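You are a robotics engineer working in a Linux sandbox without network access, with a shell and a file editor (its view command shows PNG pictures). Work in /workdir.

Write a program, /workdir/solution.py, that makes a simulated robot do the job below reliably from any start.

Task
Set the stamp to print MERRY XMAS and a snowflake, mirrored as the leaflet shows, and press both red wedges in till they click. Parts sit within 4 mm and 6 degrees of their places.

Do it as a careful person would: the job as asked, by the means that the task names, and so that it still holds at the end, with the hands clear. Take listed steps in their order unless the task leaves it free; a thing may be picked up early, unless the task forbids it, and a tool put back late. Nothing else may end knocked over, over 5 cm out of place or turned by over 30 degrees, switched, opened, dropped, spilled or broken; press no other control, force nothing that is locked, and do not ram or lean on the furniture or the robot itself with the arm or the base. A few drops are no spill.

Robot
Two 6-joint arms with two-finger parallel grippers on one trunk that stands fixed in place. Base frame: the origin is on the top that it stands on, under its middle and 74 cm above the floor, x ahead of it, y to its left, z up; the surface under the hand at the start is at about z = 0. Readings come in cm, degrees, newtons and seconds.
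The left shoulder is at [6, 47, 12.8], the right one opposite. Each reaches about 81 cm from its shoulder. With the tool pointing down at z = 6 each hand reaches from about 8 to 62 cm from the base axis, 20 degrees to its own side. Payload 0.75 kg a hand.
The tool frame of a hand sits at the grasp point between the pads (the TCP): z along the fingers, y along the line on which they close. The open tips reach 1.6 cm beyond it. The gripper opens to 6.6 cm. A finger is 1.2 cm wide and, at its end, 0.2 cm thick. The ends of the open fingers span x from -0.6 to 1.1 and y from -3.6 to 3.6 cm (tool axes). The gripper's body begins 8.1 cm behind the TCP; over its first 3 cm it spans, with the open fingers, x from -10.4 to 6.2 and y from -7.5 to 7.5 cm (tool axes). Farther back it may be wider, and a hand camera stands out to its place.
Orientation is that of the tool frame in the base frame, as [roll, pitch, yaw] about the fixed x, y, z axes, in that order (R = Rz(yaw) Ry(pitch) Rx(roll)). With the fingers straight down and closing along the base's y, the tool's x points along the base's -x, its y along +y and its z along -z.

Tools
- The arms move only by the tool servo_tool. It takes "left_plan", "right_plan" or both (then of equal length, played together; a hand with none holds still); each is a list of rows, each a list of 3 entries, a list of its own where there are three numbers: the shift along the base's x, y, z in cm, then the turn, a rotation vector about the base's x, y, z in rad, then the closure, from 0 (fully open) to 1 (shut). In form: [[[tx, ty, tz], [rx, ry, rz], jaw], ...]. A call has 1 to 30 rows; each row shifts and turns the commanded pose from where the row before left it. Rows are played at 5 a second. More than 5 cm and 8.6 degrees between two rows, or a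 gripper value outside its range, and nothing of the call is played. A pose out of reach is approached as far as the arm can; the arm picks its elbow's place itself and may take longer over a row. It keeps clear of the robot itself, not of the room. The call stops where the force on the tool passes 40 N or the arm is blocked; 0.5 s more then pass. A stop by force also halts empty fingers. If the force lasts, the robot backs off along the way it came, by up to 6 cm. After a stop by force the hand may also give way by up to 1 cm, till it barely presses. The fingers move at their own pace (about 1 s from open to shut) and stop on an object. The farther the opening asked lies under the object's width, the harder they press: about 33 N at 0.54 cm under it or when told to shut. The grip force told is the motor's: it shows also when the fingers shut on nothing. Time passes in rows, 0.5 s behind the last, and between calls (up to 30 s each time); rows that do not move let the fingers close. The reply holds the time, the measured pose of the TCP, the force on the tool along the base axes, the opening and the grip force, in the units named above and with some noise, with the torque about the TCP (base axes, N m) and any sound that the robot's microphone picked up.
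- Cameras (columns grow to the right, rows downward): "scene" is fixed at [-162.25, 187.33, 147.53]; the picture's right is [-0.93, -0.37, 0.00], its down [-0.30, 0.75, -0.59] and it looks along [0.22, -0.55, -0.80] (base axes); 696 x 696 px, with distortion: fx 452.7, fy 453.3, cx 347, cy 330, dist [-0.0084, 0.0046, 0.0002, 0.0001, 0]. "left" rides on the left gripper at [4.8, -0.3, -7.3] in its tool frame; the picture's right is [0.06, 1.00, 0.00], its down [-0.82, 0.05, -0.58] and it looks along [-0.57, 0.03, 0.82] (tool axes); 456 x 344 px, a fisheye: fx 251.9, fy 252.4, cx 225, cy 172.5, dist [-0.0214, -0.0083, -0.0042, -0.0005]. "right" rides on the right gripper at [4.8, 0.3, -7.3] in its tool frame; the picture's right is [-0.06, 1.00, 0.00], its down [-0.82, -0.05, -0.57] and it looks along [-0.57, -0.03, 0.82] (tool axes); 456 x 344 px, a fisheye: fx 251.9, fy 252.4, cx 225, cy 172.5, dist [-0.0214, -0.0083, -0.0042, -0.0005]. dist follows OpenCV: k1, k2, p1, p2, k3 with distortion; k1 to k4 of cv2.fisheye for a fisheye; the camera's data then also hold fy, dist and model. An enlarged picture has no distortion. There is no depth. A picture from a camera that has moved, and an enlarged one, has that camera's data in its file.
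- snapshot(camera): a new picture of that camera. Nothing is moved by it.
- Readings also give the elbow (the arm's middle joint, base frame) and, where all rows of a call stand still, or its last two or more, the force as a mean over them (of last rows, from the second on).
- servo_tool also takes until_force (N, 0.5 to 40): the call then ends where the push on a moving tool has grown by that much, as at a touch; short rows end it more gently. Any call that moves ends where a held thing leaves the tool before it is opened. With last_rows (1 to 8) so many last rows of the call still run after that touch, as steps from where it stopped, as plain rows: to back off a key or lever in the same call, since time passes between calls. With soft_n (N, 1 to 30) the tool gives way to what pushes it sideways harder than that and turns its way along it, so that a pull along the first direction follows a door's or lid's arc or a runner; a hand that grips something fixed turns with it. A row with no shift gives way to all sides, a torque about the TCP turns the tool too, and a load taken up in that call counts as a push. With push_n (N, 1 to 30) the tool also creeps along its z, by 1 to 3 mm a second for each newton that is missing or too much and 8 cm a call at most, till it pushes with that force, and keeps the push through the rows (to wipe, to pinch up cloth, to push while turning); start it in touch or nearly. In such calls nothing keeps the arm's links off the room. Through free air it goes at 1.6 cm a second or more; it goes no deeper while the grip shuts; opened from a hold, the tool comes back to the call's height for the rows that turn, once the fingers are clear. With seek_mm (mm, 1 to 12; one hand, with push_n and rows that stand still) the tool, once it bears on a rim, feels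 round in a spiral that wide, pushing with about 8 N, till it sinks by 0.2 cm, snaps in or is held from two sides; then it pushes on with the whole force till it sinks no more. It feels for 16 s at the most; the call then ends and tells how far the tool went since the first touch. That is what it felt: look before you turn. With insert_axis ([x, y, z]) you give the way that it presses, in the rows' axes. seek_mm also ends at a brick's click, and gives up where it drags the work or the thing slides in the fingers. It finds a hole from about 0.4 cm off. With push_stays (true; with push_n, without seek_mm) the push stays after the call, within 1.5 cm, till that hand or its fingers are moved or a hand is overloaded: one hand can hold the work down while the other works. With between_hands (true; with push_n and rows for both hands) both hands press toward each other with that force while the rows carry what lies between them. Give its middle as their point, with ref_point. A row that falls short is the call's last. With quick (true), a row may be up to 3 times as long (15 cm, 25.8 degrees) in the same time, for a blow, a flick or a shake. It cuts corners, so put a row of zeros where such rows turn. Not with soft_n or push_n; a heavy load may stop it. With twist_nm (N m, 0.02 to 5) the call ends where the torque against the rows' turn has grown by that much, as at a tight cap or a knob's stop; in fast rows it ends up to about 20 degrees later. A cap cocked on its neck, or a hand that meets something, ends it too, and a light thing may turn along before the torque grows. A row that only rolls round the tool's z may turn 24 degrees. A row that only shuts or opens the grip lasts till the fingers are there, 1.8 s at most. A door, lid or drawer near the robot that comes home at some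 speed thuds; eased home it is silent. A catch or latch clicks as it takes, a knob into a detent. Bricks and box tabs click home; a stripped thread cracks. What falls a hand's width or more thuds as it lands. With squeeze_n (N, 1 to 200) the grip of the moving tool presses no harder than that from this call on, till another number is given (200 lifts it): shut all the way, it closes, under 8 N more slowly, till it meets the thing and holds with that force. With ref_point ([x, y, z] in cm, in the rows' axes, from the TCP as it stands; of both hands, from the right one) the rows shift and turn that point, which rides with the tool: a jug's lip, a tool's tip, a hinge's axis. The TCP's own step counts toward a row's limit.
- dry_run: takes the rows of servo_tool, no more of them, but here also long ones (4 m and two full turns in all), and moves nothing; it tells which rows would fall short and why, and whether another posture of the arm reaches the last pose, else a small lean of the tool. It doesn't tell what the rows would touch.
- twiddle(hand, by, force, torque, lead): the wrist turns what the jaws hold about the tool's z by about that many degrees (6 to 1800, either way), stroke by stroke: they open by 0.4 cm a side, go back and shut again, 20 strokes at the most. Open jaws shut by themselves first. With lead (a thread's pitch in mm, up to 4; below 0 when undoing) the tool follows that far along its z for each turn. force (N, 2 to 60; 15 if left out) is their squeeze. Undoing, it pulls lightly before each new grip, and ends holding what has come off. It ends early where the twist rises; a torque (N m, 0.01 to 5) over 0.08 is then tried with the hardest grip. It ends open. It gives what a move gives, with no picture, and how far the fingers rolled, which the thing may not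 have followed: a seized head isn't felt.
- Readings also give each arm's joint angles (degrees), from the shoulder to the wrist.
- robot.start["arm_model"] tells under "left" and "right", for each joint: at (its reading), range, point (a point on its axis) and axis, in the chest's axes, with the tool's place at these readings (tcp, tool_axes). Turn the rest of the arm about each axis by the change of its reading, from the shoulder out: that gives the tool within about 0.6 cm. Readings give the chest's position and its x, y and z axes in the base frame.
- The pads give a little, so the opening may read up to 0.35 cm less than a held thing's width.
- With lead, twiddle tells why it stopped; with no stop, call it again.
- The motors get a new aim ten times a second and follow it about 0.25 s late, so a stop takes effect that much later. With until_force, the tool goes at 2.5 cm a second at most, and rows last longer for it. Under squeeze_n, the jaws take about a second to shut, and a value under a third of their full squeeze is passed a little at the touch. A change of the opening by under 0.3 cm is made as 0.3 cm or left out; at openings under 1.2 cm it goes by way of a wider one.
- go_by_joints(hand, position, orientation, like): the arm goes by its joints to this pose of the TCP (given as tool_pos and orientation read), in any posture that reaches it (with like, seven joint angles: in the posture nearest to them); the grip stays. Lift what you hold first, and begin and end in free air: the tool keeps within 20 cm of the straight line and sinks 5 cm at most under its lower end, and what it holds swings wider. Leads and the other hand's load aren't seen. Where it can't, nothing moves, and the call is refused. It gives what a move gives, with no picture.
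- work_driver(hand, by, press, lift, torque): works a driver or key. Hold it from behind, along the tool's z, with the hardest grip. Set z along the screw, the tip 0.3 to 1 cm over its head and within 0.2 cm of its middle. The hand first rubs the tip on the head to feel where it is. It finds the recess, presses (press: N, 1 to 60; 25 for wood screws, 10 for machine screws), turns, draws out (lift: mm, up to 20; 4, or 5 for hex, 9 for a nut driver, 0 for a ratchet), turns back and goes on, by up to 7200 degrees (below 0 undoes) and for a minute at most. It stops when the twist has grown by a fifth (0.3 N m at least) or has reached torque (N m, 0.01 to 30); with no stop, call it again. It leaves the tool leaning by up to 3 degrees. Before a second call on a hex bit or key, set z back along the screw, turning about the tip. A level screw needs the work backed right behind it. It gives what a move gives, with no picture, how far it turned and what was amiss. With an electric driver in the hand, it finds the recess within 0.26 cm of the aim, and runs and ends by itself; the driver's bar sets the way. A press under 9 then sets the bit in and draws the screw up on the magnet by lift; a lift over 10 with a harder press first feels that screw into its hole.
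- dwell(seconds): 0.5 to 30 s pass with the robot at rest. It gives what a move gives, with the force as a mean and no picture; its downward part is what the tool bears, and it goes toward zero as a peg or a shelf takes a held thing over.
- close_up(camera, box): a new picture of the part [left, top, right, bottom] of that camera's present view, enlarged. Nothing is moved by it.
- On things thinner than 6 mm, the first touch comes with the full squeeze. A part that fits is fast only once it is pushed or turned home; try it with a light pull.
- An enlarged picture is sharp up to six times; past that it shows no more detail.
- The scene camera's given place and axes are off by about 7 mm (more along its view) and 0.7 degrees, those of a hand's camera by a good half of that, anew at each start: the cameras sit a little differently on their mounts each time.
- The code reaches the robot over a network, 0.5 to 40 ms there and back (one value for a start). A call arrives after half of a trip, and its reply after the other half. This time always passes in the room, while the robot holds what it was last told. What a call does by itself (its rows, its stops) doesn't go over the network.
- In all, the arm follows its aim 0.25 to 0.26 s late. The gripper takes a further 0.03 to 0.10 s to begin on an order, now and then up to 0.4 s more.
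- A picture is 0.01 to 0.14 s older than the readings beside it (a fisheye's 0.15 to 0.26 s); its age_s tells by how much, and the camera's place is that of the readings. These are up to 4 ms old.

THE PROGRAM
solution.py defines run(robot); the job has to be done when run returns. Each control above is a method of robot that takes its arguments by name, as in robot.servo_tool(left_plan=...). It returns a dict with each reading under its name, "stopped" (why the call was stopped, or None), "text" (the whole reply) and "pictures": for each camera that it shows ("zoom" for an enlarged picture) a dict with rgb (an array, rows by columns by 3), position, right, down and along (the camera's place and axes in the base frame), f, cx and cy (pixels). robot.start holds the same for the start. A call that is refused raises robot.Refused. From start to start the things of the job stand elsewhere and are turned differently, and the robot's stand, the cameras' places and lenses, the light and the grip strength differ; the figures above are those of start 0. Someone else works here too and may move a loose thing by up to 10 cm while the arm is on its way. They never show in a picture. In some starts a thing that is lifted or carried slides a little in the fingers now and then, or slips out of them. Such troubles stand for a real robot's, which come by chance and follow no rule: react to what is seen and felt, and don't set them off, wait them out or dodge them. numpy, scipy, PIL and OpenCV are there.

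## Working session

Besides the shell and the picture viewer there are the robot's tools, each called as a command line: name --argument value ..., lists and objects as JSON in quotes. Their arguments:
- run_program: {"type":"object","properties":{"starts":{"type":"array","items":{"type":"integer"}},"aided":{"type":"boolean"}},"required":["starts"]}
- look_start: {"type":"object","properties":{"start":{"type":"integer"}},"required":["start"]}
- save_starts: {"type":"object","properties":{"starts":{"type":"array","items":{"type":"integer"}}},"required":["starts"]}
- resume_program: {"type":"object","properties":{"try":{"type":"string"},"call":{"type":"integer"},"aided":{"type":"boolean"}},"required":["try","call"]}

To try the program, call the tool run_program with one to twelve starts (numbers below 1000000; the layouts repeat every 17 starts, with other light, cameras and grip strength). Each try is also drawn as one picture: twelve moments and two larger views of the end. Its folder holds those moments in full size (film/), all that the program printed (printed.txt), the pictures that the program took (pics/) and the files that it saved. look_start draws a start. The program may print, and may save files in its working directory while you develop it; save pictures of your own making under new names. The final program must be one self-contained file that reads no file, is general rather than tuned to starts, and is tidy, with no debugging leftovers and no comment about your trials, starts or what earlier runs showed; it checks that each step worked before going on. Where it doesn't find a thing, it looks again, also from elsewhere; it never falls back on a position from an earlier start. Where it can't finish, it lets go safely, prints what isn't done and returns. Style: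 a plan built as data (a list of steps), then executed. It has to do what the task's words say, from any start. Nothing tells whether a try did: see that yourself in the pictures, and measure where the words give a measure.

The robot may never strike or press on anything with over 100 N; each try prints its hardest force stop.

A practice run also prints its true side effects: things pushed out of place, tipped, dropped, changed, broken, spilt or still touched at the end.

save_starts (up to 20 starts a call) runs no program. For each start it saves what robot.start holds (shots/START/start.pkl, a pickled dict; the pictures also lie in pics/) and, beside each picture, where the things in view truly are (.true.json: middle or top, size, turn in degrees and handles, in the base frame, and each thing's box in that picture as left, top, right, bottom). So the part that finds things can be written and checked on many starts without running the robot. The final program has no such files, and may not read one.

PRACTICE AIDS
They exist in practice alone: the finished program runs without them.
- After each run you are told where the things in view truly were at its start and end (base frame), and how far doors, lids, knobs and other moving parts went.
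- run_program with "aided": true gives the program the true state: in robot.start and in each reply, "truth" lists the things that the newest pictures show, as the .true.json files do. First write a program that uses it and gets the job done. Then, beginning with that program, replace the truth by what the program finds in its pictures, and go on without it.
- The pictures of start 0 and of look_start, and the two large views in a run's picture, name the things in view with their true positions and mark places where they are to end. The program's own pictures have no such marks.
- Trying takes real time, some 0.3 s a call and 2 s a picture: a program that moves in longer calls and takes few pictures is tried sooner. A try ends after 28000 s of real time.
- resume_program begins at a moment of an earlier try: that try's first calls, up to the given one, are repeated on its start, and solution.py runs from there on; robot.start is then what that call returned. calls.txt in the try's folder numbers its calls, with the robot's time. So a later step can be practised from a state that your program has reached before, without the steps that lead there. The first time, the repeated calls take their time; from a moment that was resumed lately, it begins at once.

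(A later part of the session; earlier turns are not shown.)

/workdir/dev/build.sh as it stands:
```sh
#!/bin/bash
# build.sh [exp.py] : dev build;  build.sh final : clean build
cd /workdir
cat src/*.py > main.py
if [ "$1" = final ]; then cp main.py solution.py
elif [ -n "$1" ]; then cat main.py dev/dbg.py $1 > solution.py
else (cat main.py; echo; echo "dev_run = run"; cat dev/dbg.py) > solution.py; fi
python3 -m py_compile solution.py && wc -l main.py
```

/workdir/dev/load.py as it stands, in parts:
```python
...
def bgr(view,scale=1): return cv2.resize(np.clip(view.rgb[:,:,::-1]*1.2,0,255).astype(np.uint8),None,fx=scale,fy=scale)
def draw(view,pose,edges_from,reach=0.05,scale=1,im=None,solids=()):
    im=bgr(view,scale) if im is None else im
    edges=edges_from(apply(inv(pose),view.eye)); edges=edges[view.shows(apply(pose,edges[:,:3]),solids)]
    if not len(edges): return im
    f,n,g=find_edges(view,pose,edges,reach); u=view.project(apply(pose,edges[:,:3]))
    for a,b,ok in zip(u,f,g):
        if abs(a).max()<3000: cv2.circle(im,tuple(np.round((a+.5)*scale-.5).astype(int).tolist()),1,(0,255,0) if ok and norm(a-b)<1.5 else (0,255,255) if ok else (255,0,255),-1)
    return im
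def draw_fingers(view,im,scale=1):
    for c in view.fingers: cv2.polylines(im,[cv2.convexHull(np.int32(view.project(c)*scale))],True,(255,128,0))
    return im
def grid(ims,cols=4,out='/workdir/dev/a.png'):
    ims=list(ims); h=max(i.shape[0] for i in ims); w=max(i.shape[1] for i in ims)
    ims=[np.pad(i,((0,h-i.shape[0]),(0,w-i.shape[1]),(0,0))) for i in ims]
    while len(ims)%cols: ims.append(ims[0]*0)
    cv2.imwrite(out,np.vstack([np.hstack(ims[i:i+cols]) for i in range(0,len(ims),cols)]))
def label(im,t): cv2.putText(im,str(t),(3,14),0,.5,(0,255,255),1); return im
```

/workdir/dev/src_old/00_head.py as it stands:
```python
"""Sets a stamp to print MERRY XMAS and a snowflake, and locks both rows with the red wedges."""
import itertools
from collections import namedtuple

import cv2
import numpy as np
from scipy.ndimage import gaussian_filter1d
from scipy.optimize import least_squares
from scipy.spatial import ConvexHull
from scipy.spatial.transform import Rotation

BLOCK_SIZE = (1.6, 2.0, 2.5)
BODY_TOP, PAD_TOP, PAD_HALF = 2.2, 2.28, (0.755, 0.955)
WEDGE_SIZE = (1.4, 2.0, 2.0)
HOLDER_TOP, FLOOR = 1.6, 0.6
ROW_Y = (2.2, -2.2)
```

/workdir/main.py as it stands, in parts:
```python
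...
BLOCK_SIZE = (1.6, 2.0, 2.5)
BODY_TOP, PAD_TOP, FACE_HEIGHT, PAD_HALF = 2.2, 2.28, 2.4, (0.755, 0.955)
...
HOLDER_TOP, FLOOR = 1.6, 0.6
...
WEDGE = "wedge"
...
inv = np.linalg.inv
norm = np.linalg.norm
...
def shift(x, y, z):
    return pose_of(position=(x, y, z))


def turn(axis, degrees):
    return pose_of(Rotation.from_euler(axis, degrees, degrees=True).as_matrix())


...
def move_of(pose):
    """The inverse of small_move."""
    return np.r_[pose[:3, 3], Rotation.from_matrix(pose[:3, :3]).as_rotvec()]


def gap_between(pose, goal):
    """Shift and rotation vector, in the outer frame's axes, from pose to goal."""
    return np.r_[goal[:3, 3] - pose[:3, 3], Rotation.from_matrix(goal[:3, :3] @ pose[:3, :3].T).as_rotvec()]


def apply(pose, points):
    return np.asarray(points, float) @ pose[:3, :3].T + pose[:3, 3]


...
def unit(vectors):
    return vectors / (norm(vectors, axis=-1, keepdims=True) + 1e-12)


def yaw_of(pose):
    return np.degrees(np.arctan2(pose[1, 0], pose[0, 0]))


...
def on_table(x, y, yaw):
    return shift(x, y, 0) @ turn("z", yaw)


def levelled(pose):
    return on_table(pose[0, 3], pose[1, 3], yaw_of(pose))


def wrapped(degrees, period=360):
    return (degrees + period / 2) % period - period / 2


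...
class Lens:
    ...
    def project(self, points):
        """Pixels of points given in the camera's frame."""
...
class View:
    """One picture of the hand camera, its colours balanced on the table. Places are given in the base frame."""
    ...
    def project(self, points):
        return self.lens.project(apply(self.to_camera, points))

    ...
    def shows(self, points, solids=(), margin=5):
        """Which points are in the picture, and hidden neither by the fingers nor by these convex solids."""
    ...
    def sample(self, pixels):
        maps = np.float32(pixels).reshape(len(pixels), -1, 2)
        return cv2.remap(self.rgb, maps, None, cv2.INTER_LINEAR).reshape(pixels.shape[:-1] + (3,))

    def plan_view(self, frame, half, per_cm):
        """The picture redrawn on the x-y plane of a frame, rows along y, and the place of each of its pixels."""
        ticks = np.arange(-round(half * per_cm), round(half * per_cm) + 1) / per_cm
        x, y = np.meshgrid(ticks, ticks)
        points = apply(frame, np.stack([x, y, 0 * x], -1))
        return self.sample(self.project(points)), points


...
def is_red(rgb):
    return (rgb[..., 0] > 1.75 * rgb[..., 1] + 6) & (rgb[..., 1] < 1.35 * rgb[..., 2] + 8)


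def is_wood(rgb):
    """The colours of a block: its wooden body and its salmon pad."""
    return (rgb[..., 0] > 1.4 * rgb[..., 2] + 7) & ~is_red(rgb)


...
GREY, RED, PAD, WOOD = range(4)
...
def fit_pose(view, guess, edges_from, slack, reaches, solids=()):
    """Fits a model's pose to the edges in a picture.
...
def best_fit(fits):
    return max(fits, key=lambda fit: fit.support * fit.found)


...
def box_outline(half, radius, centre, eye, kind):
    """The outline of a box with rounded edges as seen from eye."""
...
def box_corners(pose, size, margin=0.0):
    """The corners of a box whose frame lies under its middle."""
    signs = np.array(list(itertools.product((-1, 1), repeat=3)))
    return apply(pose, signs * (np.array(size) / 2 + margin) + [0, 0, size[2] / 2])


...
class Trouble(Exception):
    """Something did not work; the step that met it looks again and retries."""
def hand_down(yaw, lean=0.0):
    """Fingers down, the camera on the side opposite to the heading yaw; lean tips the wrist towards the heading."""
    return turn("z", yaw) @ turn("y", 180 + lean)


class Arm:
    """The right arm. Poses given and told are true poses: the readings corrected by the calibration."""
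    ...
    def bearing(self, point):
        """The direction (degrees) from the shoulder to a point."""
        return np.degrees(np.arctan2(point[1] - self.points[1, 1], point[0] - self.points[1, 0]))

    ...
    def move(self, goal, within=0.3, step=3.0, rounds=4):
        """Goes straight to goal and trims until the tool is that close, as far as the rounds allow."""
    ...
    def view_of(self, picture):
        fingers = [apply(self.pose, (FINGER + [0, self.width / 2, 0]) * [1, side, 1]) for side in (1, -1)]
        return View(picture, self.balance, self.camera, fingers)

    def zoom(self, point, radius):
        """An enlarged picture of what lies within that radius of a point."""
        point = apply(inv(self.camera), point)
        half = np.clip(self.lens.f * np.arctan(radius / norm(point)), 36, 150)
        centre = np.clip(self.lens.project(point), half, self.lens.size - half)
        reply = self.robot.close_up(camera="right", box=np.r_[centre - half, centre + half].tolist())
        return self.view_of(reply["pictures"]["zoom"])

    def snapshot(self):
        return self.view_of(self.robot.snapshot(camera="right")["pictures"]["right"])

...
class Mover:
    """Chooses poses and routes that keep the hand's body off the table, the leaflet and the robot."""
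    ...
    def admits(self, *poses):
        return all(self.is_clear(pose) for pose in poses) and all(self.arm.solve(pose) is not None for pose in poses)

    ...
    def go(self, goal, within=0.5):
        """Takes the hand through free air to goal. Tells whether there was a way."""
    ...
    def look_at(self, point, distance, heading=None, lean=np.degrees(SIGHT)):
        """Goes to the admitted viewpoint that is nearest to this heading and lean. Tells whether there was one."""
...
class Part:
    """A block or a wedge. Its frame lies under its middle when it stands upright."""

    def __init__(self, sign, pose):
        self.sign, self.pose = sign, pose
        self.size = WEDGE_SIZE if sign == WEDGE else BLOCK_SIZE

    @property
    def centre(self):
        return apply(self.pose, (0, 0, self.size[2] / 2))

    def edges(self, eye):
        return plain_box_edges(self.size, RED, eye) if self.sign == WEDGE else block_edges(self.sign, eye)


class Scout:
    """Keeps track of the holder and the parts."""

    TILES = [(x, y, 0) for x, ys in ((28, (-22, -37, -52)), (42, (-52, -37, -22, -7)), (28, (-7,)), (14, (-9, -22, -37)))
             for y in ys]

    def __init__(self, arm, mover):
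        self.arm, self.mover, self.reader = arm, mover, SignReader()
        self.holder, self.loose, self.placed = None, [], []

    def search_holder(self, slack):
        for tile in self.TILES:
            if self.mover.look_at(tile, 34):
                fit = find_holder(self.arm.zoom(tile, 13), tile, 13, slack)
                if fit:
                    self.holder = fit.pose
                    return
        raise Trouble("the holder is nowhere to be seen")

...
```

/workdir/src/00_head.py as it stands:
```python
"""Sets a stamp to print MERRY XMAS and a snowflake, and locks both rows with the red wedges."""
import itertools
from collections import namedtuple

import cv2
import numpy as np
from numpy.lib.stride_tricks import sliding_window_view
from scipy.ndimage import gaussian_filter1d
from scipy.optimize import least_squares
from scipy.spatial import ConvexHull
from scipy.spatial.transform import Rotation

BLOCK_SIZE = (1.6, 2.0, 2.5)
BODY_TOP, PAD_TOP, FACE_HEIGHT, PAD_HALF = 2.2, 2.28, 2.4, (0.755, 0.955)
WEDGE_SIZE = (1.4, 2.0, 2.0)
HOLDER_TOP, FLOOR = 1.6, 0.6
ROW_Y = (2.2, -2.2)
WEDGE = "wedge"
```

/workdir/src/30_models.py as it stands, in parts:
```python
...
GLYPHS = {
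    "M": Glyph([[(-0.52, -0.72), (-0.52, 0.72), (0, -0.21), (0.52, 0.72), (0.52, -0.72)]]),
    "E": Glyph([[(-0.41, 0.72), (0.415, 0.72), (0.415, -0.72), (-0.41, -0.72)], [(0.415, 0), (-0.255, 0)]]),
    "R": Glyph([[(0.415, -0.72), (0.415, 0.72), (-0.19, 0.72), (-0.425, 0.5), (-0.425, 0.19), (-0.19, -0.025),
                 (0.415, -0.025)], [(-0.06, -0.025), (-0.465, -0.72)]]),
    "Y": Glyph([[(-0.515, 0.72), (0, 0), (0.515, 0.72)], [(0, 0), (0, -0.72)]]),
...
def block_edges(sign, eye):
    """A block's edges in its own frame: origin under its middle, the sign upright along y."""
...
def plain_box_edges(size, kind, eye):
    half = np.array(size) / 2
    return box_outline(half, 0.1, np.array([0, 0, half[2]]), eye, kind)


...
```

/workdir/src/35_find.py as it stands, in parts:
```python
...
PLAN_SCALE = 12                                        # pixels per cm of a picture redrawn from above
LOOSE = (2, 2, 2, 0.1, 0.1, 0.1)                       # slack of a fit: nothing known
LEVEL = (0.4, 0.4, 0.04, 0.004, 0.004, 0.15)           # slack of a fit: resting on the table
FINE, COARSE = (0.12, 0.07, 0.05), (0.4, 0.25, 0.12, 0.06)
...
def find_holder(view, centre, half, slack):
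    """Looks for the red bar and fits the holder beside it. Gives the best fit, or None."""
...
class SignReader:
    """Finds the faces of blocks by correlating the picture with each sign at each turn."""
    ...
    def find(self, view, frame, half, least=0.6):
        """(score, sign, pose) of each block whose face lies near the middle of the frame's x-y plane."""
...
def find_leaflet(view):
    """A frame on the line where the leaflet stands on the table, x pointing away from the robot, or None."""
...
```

```bash
cd /workdir; cat > dev/lg.py <<'E'
from load import *
from functools import partial
def log(run): return pickle.load(open(f'/workdir/runs/{run}/log.pkl','rb'))
def V(v): return View(v['pic'],v['balance'],v['camera'],v['fingers'])
E
python3 - <<'E'
import sys; sys.path.insert(0,'dev')
from lg import *
ims=[]
for run in('010_start1','010_start6'):
    L=log(run)
    for v in L['views'][-10:]: ims.append(label(draw_fingers(V(v),bgr(V(v))),v['n'])[:400,28:428])
grid(ims,5)
E
```

```text
(no output)
```

View /workdir/dev/a.png

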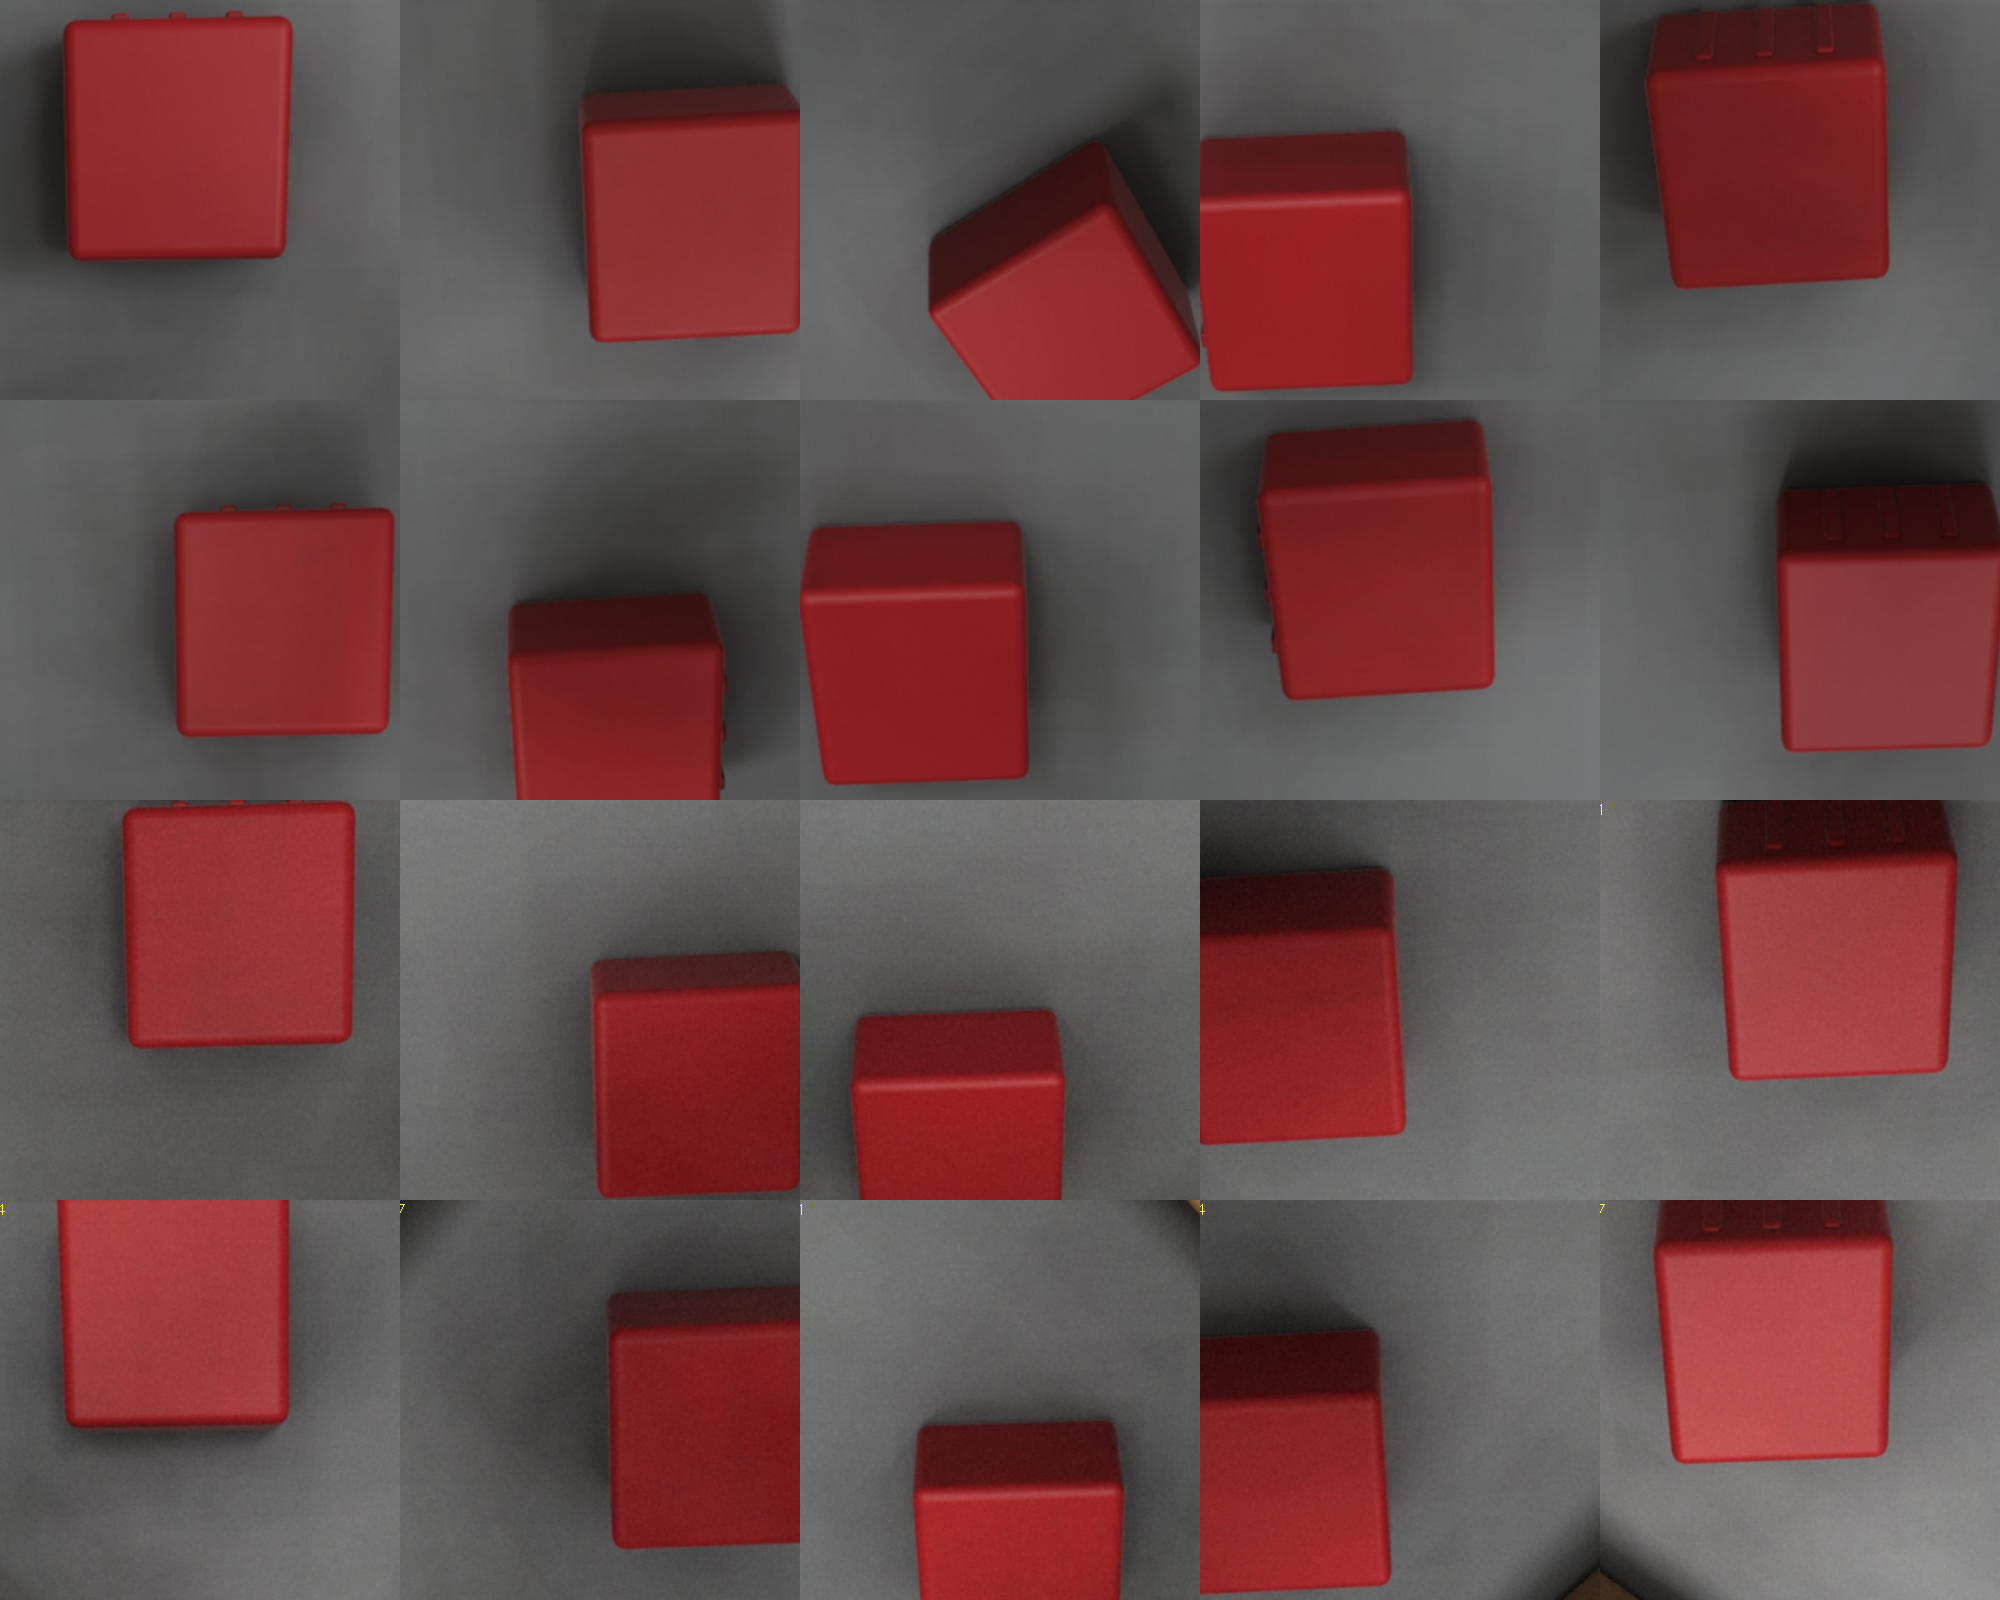

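```bash
cd /workdir; cat >> src/35_find.py <<'E'
def level_slack(pose):
    """LEVEL in the axes of a thing that lies on any of its sides."""
    return np.sqrt(np.reshape(LEVEL, (2, 3)) ** 2 @ pose[:3, :3] ** 2).ravel()


def turned_about_middle(size, rotation):
    return shift(0, 0, size[2] / 2) @ rotation @ shift(0, 0, -size[2] / 2)


def outline_of(points):
    hull = cv2.convexHull(np.float32(points[:, :2]))
    moments = cv2.moments(hull)
    return hull, moments["m00"], np.array([moments["m10"], moments["m01"]]) / (moments["m00"] + 1e-9)


def find_boxes(view, centre, half, size, kind):
    """Fits of the plain boxes of this size and colour that lie on the table, on whichever side."""
    image, places = view.plan_view(shift(*centre[:2], 1), half + 2, PLAN_SCALE)
    coloured = np.uint8(is_red(image) if kind == RED else is_wood(image))
    count, labels = cv2.connectedComponents(cv2.morphologyEx(coloured, cv2.MORPH_OPEN, np.ones((3, 3))))
    fits = []
    for label in range(1, count):
        outline, area, middle = outline_of(places[labels == label])
        if not 2 < area < 12 or abs(middle - centre[:2]).max() > half:
            continue
        trials = []
        for rest in (np.eye(4), turn("y", 90), turn("x", 90)):
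            height = abs(rest[2, :3]) @ size
            guesses = []
            for yaw in range(0, 180, 6):
                pose = on_table(*middle, yaw) @ shift(0, 0, height / 2) @ rest @ shift(0, 0, -size[2] / 2)
                corners = box_corners(pose, size, -0.06)
                model, model_area, model_middle = outline_of(
                    view.eye + (corners - view.eye) * (1 - view.eye[2]) / (corners[:, 2:] - view.eye[2]))
                shared = cv2.intersectConvexConvex(outline, np.float32(model + middle - model_middle))[0]
                guesses.append((shared / (area + model_area - shared), shift(*(middle - model_middle), 0) @ pose))
            overlap, guess = max(guesses, key=lambda guess: guess[0])
            if overlap > 0.75:
                trials.append(fit_pose(view, guess, partial(plain_box_edges, size, kind), level_slack(guess), (0.2, *FINE)))
        trials = [fit for fit in trials if fit.support > 0.6 and fit.found > 30]
        fits += [max(trials, key=lambda fit: fit.support)] if trials else []
    return fits


def rib_contrast(view, pose):
    """How strongly the three ribs show on the top of a wedge at this pose; None where that face is not in sight."""
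    x, y = np.meshgrid(np.linspace(-0.45, 0.45, 19), np.linspace(-0.74, 0.74, 75))
    points = apply(pose, np.stack([x, y, 0 * x + WEDGE_SIZE[2] + 0.035], -1))
    if unit(view.eye - points[37, 9]) @ pose[:3, 2] < -0.12 or not view.shows(points).all():
        return None
    thirds = view.sample(view.project(points)).mean(1).reshape(3, 25, 3)
    thirds = detrend(thirds, axis=1) / thirds[..., 0].mean()
    alike = min(np.mean(a * b) for a, b in itertools.combinations(thirds, 2))
    return np.sqrt(max(alike, 0))


E
sed -i 's/^from collections import namedtuple/from collections import namedtuple\nfrom functools import partial/; s/^from scipy.spatial import ConvexHull/from scipy.signal import detrend\nfrom scipy.spatial import ConvexHull/' src/00_head.py
cat > dev/t3.py <<'E'
from lg import *
ims=[]
for run in('010_start1','010_start6'):
    L=log(run); T=[t for t in L['views'][0]['truth'] if 'wedge' in t['name']]
    for v in L['views'][-21:]:
        w=V(v); c=v['camera']; d=c[:3,2]
        px=(np.array([228,228])-w.lens.centre)/w.lens.f; d=c[:3,:3]@np.r_[px,1]; p=c[:3,3]-d*(c[2,3]-1)/d[2]
        t=time.time(); F=find_boxes(w,p,11,WEDGE_SIZE,RED)
        for f in F:
            ctr=apply(f.pose,(0,0,1)); tr=min(T,key=lambda t:norm(t['centre']-ctr)); out=[]
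            for k in range(4):
                P=f.pose@turned_about_middle(WEDGE_SIZE,turn('x',90*k)); r=rib_contrast(w,P)
                a=wrapped(np.degrees(np.arctan2(P[1,2],P[0,2]))-tr['yaw']-180)
                out.append((round(abs(a)/90),round(a),None if r is None else round(r*1000), round(np.degrees(np.arcsin(unit(w.eye-apply(P,(0,0,2)))@P[:3,2])))))
            print(v['n'],round(w.eye[2]),ctr,round(f.support,2),f.found,[o[1:] for o in sorted(out)],round(time.time()-t,2))
            if w.eye[2]<20: ims.append(draw(w,f.pose,partial(plain_box_edges,WEDGE_SIZE,RED)))
grid(ims[:12],4)
E
python3 dev/t3.py
```

```text
36 34 [ 17.61 -33.91   0.7 ] 0.74 53 [(-2, 15, 7), (-92, None, -19), (88, 0, 16), (178, None, -10)] 0.05
45 34 [ 39.96 -31.15   0.7 ] 0.72 52 [(-2, 31, 4), (-92, None, -12), (88, 0, 8), (178, None, -7)] 0.04
48 34 [ 39.92 -31.23   0.7 ] 0.83 60 [(-4, None, -7), (-94, 2, 13), (86, None, -16), (176, 0, 4)] 0.04
60 34 [ 17.61 -33.92   0.69] 1.0 72 [(-2, None, -23), (-92, 0, -2), (88, 0, -1), (178, 0, 20)] 0.04
63 34 [ 17.72 -33.93   0.7 ] 0.89 64 [(0, 0, 1), (-90, 0, 5), (90, None, -8), (180, 0, -4)] 0.02
66 14 [ 39.87 -31.17   0.67] 0.96 46 [(-1, 33, -5), (-91, 0, -6), (89, 7, -3), (179, 0, -3)] 0.03
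69 14 [ 39.92 -31.19   0.67] 0.78 56 [(-1, None, -8), (-91, None, -18), (89, 0, 11), (179, 0, 0)] 0.05
72 13 [ 39.91 -31.21   0.67] 0.65 47 [(-1, None, -31), (-91, None, -15), (89, 0, 7), (179, 0, 24)] 0.05
76 13 [ 39.91 -31.17   0.65] 0.94 68 [(-1, 17, -6), (-91, 0, 24), (89, None, -31), (179, 0, -2)] 0.05
79 13 [ 39.89 -31.18   0.65] 0.96 66 [(-1, 24, 20), (-91, 0, -2), (89, 0, -6), (179, None, -28)] 0.05
82 15 [ 17.66 -33.92   0.66] 0.96 46 [(-1, 30, -5), (-91, None, -7), (89, 0, 0), (179, 0, -3)] 0.03
85 14 [ 17.67 -33.94   0.67] 0.97 70 [(-1, 15, -6), (-91, None, -28), (89, 0, 21), (179, 0, -2)] 0.05
89 13 [ 17.68 -33.92   0.65] 1.0 72 [(-1, None, -32), (-91, None, -7), (89, 1, -1), (179, 0, 25)] 0.05
92 13 [ 17.68 -33.91   0.66] 0.96 69 [(-1, 15, -5), (-91, 0, 21), (89, None, -29), (179, 0, -3)] 0.05
95 13 [ 17.65 -33.95   0.64] 0.85 61 [(-1, 17, 23), (-91, None, -7), (89, 0, -1), (179, None, -31)] 0.05
70 33 [ 48.13 -25.41   0.7 ] 0.67 48 [(-1, None, -15), (-91, 0, 10), (89, None, -14), (179, 0, 12)] 0.04
73 34 [34.38 -1.66  0.69] 1.0 72 [(-1, 9, 15), (-91, 3, -4), (89, 0, 1), (179, None, -18)] 0.04
76 34 [34.42 -1.7   0.7 ] 1.0 72 [(0, 5, 1), (-90, 0, 22), (90, None, -25), (180, 1, -4)] 0.04
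88 14 [ 48.18 -25.41   0.68] 1.0 60 [(-1, None, -9), (-91, None, -7), (89, 4, -1), (179, 0, 0)] 0.02
92 14 [ 48.2  -25.42   0.67] 0.82 59 [(-1, None, -9), (-91, None, -21), (89, 0, 14), (179, 0, 1)] 0.04
95 13 [ 48.2  -25.44   0.66] 1.0 60 [(-1, None, -34), (-91, 0, -4), (89, 0, -4), (179, 0, 27)] 0.04
98 13 [ 48.21 -25.43   0.67] 0.94 51 [(-1, None, -9), (-91, 0, 22), (89, None, -29), (179, 0, 1)] 0.04
101 13 [ 48.2  -25.41   0.68] 0.66 39 [(-1, None, 21), (-91, 0, -6), (89, 0, -3), (179, None, -28)] 0.05
104 15 [34.41 -1.7   0.68] 0.8 48 [(-1, None, -10), (-91, 2, -3), (89, 0, -6), (179, 5, 2)] 0.04
107 14 [34.38 -1.72  1.02] 1.0 48 [(-2, None, -10), (-123, None, 69), (57, None, -72), (178, 0, 1)] 0.04
111 13 [34.38 -1.72  0.68] 1.0 60 [(-2, None, -34), (-92, 0, -3), (88, 0, -4), (178, 0, 28)] 0.04
114 13 [34.43 -1.72  0.68] 0.96 48 [(-2, None, -9), (-92, 0, 25), (88, None, -32), (178, 0, 1)] 0.04
117 13 [34.42 -1.73  0.69] 0.98 53 [(-2, None, 20), (-92, 2, -4), (88, 5, -4), (178, None, -27)] 0.04
```

```bash
cd /workdir; cat > dev/t4.py <<'E'
from lg import *
D=[]
for run in('010_start1','010_start6'):
    L=log(run)
    for v in L['views'][-10:]:
        w=V(v); c=v['camera']
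        px=(np.array([228,228])-w.lens.centre)/w.lens.f; d=c[:3,:3]@np.r_[px,1]; p=c[:3,3]-d*(c[2,3]-1)/d[2]
        for f in find_boxes(w,p,3,WEDGE_SIZE,RED):
            P=f.pose; z=apply(P,(0,0,1))[2]
            if z<.8: D.append((w,shift(0,0,.7-z)@P))
for size in ((1.4,2,2),(1.38,1.98,1.98),(1.4,1.96,1.96),(1.36,1.96,1.96),(1.36,2,2)):
  for r in (.1,.13,.16):
    def ed(eye): return box_outline(np.array(size)/2,r,np.array([0,0,1]),eye,RED)
    F=[fit_pose(w,P,ed,level_slack(P),FINE) for w,P in D]
    print(size,r,np.mean([f.support for f in F]).round(3),np.mean([apply(f.pose,(0,0,1))[2] for f in F]).round(3))
E
python3 dev/t4.py
```

```text
(1.4, 2, 2) 0.1 0.905 0.667
(1.4, 2, 2) 0.13 0.905 0.695
(1.4, 2, 2) 0.16 0.905 0.71
(1.38, 1.98, 1.98) 0.1 0.909 0.73
(1.38, 1.98, 1.98) 0.13 0.879 0.737
(1.38, 1.98, 1.98) 0.16 0.776 0.733
(1.4, 1.96, 1.96) 0.1 0.862 0.736
(1.4, 1.96, 1.96) 0.13 0.681 0.721
(1.4, 1.96, 1.96) 0.16 0.595 0.709
(1.36, 1.96, 1.96) 0.1 0.793 0.73
(1.36, 1.96, 1.96) 0.13 0.626 0.715
(1.36, 1.96, 1.96) 0.16 0.56 0.706
(1.36, 2, 2) 0.1 0.906 0.686
(1.36, 2, 2) 0.13 0.901 0.703
(1.36, 2, 2) 0.16 0.81 0.713
```

```bash
cd /workdir; sed -i 's/return box_outline(half, 0.1, np.array/return box_outline(half, 0.13, np.array/' src/30_models.py
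python3 - <<'E'
s=open('/workdir/src/35_find.py').read()
s=s.replace('''        if not 2 < area < 12 or abs(middle - centre[:2]).max() > half:
            continue
''','''        if not 2 < area < 12 or abs(middle - centre[:2]).max() > half:
            continue
        if not view.shows(np.c_[outline[:, 0], np.ones(len(outline))], margin=8).all():
            continue
''')
open('/workdir/src/35_find.py','w').write(s)
E
cat > src/60_scout.py <<'E'
# ---------------------------------------------------------------- what lies where

class Part:
    """A block or a wedge. Its frame lies under its middle when it stands upright."""

    def __init__(self, sign, pose):
        self.sign, self.pose = sign, pose
        self.size = np.array(WEDGE_SIZE if sign == WEDGE else BLOCK_SIZE)
        self.known_top = sign not in (WEDGE, None)

    @property
    def centre(self):
        return apply(self.pose, (0, 0, self.size[2] / 2))

    @property
    def reversible(self):
        return self.sign == WEDGE or GLYPHS[self.sign].reversible

    def corners(self, margin=0.05):
        return box_corners(self.pose, self.size, margin)

    def edges(self, eye):
        return plain_box_edges(self.size, RED, eye) if self.sign == WEDGE else block_edges(self.sign, eye)


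class Scout:
    """Keeps track of the holder and the parts."""

    TILES = [(x, y, 0) for x, ys in ((28, (-22, -37, -52)), (42, (-52, -37, -22, -7)), (28, (-7,)), (14, (-9, -22, -37)))
             for y in ys]
    NEARBY = (0.25, 0.25, 0.08, 0.006, 0.006, 0.015)     # slack of a fit: the holder where it was last seen

    def __init__(self, arm, mover):
        self.arm, self.mover, self.reader = arm, mover, SignReader()
        self.holder, self.loose, self.placed = None, [], []

    def search_holder(self, slack):
        for tile in self.TILES:
            if self.mover.look_at(tile, 34):
                fit = find_holder(self.arm.zoom(tile, 13), tile, 13, slack)
                if fit:
                    self.holder = fit.pose
                    return
        raise Trouble("the holder is nowhere to be seen")

    def calibrate(self):
        sightings = []
        for distance, by, lean in [(28, 0, 12), (24, 70, 24), (18, 140, 0), (26, 100, -10), (17, 0, 30), (26, -70, -4),
                                   (18, -140, 18), (15, -80, 6)]:
            centre = apply(self.holder, (0, 0, HOLDER_TOP))
            if self.mover.look_at(centre, distance, self.arm.bearing(centre) + by, lean):
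                view = self.arm.zoom(centre, 9)
                fit = find_holder(view, centre, 10, LOOSE)
                if fit:
                    sightings.append((self.arm.joints, view.to_camera @ fit.pose))
                    misses = self.arm.calibrate(sightings)
                    self.holder = levelled(self.arm.camera @ sightings[-1][1])
        print("cal", misses.round(2))

    def on_free_table(self, point):
        inside = np.all(abs(apply(inv(self.holder), point)[:2]) < (5.9, 4.3))
        return not inside and apply(inv(self.mover.leaflet), point)[0] < 0

    def blocks_in(self, view, centre, half):
        blocks = []
        for _, sign, pose in self.reader.find(view, shift(*centre[:2], FACE_HEIGHT), half, least=0.7):
            part = Part(sign, pose)
            fit = best_fit(fit_pose(view, pose @ turn("z", by), part.edges, LEVEL, FINE)
                           for by in ((0, 60, 120) if sign == "*" else (0,)))
            part.pose = levelled(fit.pose)
            if fit.support > 0.5 and view.shows(part.corners()[1::2]).all():
                blocks.append(part)
        return blocks

    def parts_in(self, view, centre, half):
        wedges = [Part(WEDGE, fit.pose) for fit in find_boxes(view, centre, half, WEDGE_SIZE, RED)]
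        return [part for part in self.blocks_in(view, centre, half) + wedges if self.on_free_table(part.centre)]

    def survey(self):
        self.loose = []
        for tile in self.TILES:
            if self.mover.look_at(tile, 34):
                for part in self.parts_in(self.arm.zoom(tile, 12), tile, 11):
                    if all(norm(part.centre - known.centre) > 1.3 for known in self.loose):
                        self.loose.append(part)

    def refit_holder(self, view, solids=()):
        solids = [*solids, *(box_corners(self.holder @ part.pose, part.size, 0.12) for part in self.placed)]
        fit = fit_pose(view, self.holder, holder_edges, self.NEARBY, COARSE, solids)
        if fit.support < 0.5 or fit.found < 25:
            raise Trouble("the holder is not where it was")
        self.holder = fit.pose
        return fit


E
cat > src/70_hand.py <<'E'
# ---------------------------------------------------------------- taking and setting down

PINCH = np.array([0.42, 0, 1.15])       # the middle of the pads' ends, in the tool's axes
CARRY = 4.3                             # how high a carried part's underside goes


def upright_grip(tips, heading, lean, aside=0.0):
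    """The tool's pose in the frame of an upright part, the lowest corner of the fingertips at that height."""
    height = tips + 0.45 * np.cos(np.radians(lean)) + 0.55 * abs(np.sin(np.radians(lean)))
    return shift(aside, 0, height) @ hand_down(heading, lean) @ shift(*-PINCH)


def raised(pose, by):
    return shift(0, 0, by) @ pose


class Hand:
    IN_HAND = (0.25, 0.1, 0.2, 0.02, 0.08, 0.02)     # slack of a fit: a part between the pads

    def __init__(self, arm, mover, scout):
        self.arm, self.mover, self.scout = arm, mover, scout
        self.part, self.grip = None, None

    def relocate(self, part):
        view = self.arm.zoom(part.centre, 3)
        fit = fit_pose(view, part.pose, part.edges, level_slack(part.pose), (0.25, *FINE))
        print("  loc", round(fit.support, 2), fit.found, gap_between(part.pose, fit.pose)[:3])
        if fit.support < 0.5:
            raise Trouble("a part is not where it was")
        part.pose = fit.pose

    def take(self, part, grip):
        width = abs(grip[:3, 1]) @ part.size
        if not self.mover.go(raised(part.pose @ grip, CARRY)):
            raise Trouble("there is no way to a part")
        self.arm.grip(width + 1.2)
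        self.relocate(part)
        self.arm.move(raised(part.pose @ grip, 1.7), within=0.2)
        self.relocate(part)
        self.arm.move(part.pose @ grip, within=0.1)
        self.relocate(part)
        print("  at", gap_between(self.arm.pose, part.pose @ grip))
        self.arm.grip(0)
        print("  grip", self.arm.width, self.arm.reply["right_grasp_force"])
        self.part, self.grip = part, inv(part.pose) @ self.arm.pose
        self.scout.loose.remove(part)
        self.arm.move(raised(self.arm.pose, CARRY), within=1)

    def refit_held(self, view):
        fit = fit_pose(view, self.arm.pose @ inv(self.grip), self.part.edges, self.IN_HAND, (0.25, *FINE))
        if fit.support < 0.45:
            raise Trouble("a part has slipped")
        change = move_of(self.grip @ inv(self.arm.pose) @ fit.pose)
        self.part.pose, self.grip = fit.pose, inv(fit.pose) @ self.arm.pose
        return fit, change

    def look_at_holder(self):
        view = self.arm.zoom(apply(self.arm.pose, (1.5, 0, 2.5)), 5.5)
        held, change = self.refit_held(view)
        fit = self.scout.refit_holder(view, [self.part.corners(0.15)])
        place = inv(self.scout.holder) @ self.part.pose
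        print("  see", round(held.support, 2), held.found, "ch", change[:3], np.degrees(change[3:]).round(1), "| H", round(fit.support, 2), fit.found, fit.spread[:3].round(3), "| at", place[:3, 3], np.degrees(move_of(place)[3:]).round(1), "F", self.arm.reply["right_ft_force"])
        return place

    def bring(self, place, within):
        """Brings the held part to a pose in the holder's frame, by sight."""
        for _ in range(4):
            self.arm.move(self.scout.holder @ place @ self.grip, within=1, rounds=1)
            gap = gap_between(self.look_at_holder(), place)
            if np.all(abs(gap[:3]) < within) and norm(gap[3:]) < 0.03:
                return

    def insert(self, slot):
        back = shift(-0.4, 0, 0) @ slot
        if not self.mover.go(self.scout.holder @ raised(back, CARRY - FLOOR) @ self.grip):
            raise Trouble("there is no way to the holder")
        self.look_at_holder()
        self.bring(raised(back, 2.9), (0.2, 0.15, 0.3))
        self.bring(raised(back, 1.3), (0.2, 0.07, 0.15))
        self.bring(raised(back, 0.2), (0.25, 0.1, 0.12))
        self.bring(raised(shift(0.05, 0, 0) @ slot, 0.1), (0.12, 0.1, 0.12))
        self.arm.grip(2.7)
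        self.part.pose = slot
        self.scout.placed.append(self.part)
        self.part = None
        self.arm.move(raised(self.arm.pose, CARRY), within=1)


E
cat > dev/e2.py <<'E'
def setup(robot):
    arm = Arm(robot); mover = Mover(arm); sc = Scout(arm, mover)
    if robot.start['left_tool_pos'][1] < 20: robot.servo_tool(left_plan=[[[0,3,0.3],[0,0,0],0]]*14)
    mover.leaflet = find_leaflet(arm.view_of(robot.start['pictures']['right']))
    sc.search_holder(LOOSE); sc.calibrate(); mover.margin = 1.2
    mover.look_at((42,-25,0),30,0,6); mover.leaflet = find_leaflet(arm.snapshot())
    sc.survey(); print([p.sign for p in sc.loose])
    return arm, mover, sc, Hand(arm, mover, sc)
def dev_run(robot):
    arm, mover, sc, hand = setup(robot)
    for i, sign in enumerate("MER"):
        slot = shift(3.98-1.6*i, 2.2, FLOOR)
        part = [p for p in sc.loose if p.sign == sign][0]
        grips = [upright_grip(1.35, h, l, -0.2) for l in (0,-10,10,-20,20) for h in (0,180)]
        grip = next(g for g in grips if mover.admits(part.pose@g, sc.holder@slot@g, raised(part.pose@g,4.3), raised(sc.holder@slot@g,4)))
        print(sign, yaw_of(grip))
        hand.take(part, grip); hand.insert(slot)
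    mover.look_at(sc.holder[:3,3], 20); arm.zoom(sc.holder[:3,3], 8)
E
dev/build.sh dev/e2.py
```

```text
987 main.py
```

run_program --starts '[1]' --aided true

```text
start 1: the program crashed; ended at 155 s after 137 calls; force stops 0; side effects: type is still touched; picture: runs/011_start1/film.png
truly, at the start (base frame, cm): type holder middle [38.0, -21.6, 0.8], turned 1.0 degrees; letter m block middle [24.6, -9.4, 1.3], turned -174.0 degrees; letter e block middle [32.1, -13.2, 1.3], turned -124.0 degrees; letter r block middle [27.5, -2.5, 1.3], turned -5.0 degrees; letter r block middle [24.1, -23.6, 1.3], turned -174.0 degrees; letter y block middle [29.5, -54.3, 1.3], turned 107.0 degrees; letter x block middle [26.3, -30.0, 1.3], turned -68.0 degrees; letter m block middle [25.2, -34.2, 1.3], turned -68.0 degrees; letter a block middle [35.4, -40.4, 1.3], turned -159.0 degrees; letter s block middle [44.5, -4.5, 1.3], turned -74.0 degrees; snowflake block middle [35.9, -35.4, 1.3], turned -66.0 degrees; red wedge middle [40.6, -30.6, 0.7], turned 28.0 degrees; red wedge middle [18.4, -33.6, 0.7], turned 105.0 degrees; thick rainbow tag middle [40.5, 49.3, 2.3], turned -90.0 degrees; rainbow trimmings board middle [34.0, 46.0, 1.1], turned -90.0 degrees; sample card middle [43.5, 27.5, 0.5], turned -90.0 degrees
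truly, at the end (base frame, cm): type holder middle [38.0, -21.6, 0.8], turned 1.0 degrees; letter m block middle [24.6, -9.4, 1.3], turned -174.0 degrees; letter e block middle [39.4, -19.8, 5.4], turned 1.0 degrees; letter r block middle [24.1, -23.6, 1.3], turned -174.0 degrees; letter y block middle [29.5, -54.3, 1.3], turned 107.0 degrees; letter x block middle [26.3, -30.0, 1.3], turned -68.0 degrees; letter m block middle [41.8, -19.3, 1.9], turned 0.0 degrees; letter a block middle [35.4, -40.4, 1.3], turned -159.0 degrees; letter s block middle [44.5, -4.5, 1.3], turned -74.0 degrees; snowflake block middle [35.9, -35.4, 1.3], turned -66.0 degrees; red wedge middle [40.6, -30.6, 0.7], turned 28.0 degrees; red wedge middle [18.4, -33.6, 0.7], turned 105.0 degrees; thick rainbow tag middle [40.5, 49.3, 2.3], turned -90.0 degrees; stamp leaflet middle [60.6, -25.6, 13.3], turned -90.0 degrees; rainbow trimmings board middle [34.0, 46.0, 1.1], turned -90.0 degrees; thick burgundy tag middle [40.5, 5.7, 2.3], turned -90.0 degrees
 [ 0.7  1.2 -0.3] F [-3.3, -2.8, 0.2]
  see 0.86 95 ch [-0.    0.    0.02] [ 0.  -0.1 -0.1] | H 0.79 85 [0.02 0.01 0.02] | at [4.14 1.98 1.91] [-0.5 -1.4  0.2] F [1.2, 0.1, -1.8]
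  see 0.89 98 ch [ 0.01 -0.   -0.02] [-0.   0.1  0.1] | H 0.8 81 [0.25 0.01 0.02] | at [3.13 2.46 2.  ] [ 0.6  1.3 -0.6] F [-3.4, -1.8, 0.0]
  see 0.82 90 ch [ 0.04  0.01 -0.1 ] [0.5 0.4 0.2] | H 0.84 71 [0.25 0.01 0.02] | at [3.86 2.19 0.67] [-0.  -0.7  1. ] F [1.5, 0.4, 1.5]
  see 0.8 88 ch [-0.   -0.01  0.  ] [0.1 0.  0.3] | H 0.8 74 [0.04 0.01 0.02] | at [3.03 2.23 0.76] [ 0.3  1.1 -0.1] F [0.3, -1.3, -1.8]
  see 0.85 93 ch [-0.    0.01  0.01] [0.2 0.  0.1] | H 0.83 73 [0.25 0.01 0.02] | at [3.93 2.17 0.86] [-0.  -0.9  0.4] F [-4.1, -3.1, -0.1]
  see 0.8 88 ch [-0.   -0.    0.01] [ 0. -0.  0.] | H 0.82 75 [0.04 0.01 0.02] | at [3.39 2.23 0.76] [ 0.3  0.8 -0.6] F [-2.9, -2.8, 0.7]
  see 0.78 86 ch [ 0.01  0.01 -0.02] [ 0.1  0.1 -0. ] | H 0.84 73 [0.03 0.01 0.02] | at [4.34 2.23 0.61] [-0.4 -0.6  0.7] F [-5.7, -3.2, -0.1]
  see 0.79 87 ch [-0.01 -0.01  0.02] [-0.1 -0.   0. ] | H 0.83 74 [0.04 0.01 0.01] | at [3.48 2.18 0.56] [ 0.3  0.9 -0.9] F [5.1, 4.4, -0.6]
  see 0.84 92 ch [-0.    0.01  0.  ] [0.1 0.1 0. ] | H 0.82 75 [0.03 0.01 0.02] | at [4.32 2.17 0.85] [-0.4 -0.2  0.9] F [-5.9, -0.1, -1.1]
  see 0.77 85 ch [ 0.01  0.01 -0.01] [ 0.2 -0.1 -0. ] | H 0.87 72 [0.25 0.01 0.02] | at [4.24 2.22 0.52] [ 0.9  0.1 -0.7] F [4.5, 3.2, -0.7]
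E -7.016709298534876e-15
  loc 0.88 112 [-0.07  0.02 -0.03]
  loc 0.98 123 [ 0.02  0.01 -0.02]
  loc 1.0 126 [-0.01 -0.03 -0.03]
  at [ 0.17 -0.13 -0.14 -0.   -0.01  0.01]
  grip 1.89 33.1
time 154.9 calls 137 pics 46 cpu 9
Traceback (most recent call last):
  File "solution.py", line 1023, in run
    try: dev_run(Proxy(robot))
         ~~~~~~~^^^^^^^^^^^^^^
  File "solution.py", line 1043, in dev_run
    hand.take(part, grip); hand.insert(slot)
                           ~~~~~~~~~~~^^^^^^
  File "solution.py", line 976, in insert
    self.look_at_holder()
    ~~~~~~~~~~~~~~~~~~~^^
  File "solution.py", line 958, in look_at_holder
    held, change = self.refit_held(view)
                   ~~~~~~~~~~~~~~~^^^^^^
  File "solution.py", line 951, in refit_held
    raise Trouble("a part has slipped")
<run_path>.Trouble: a part has slipped
```

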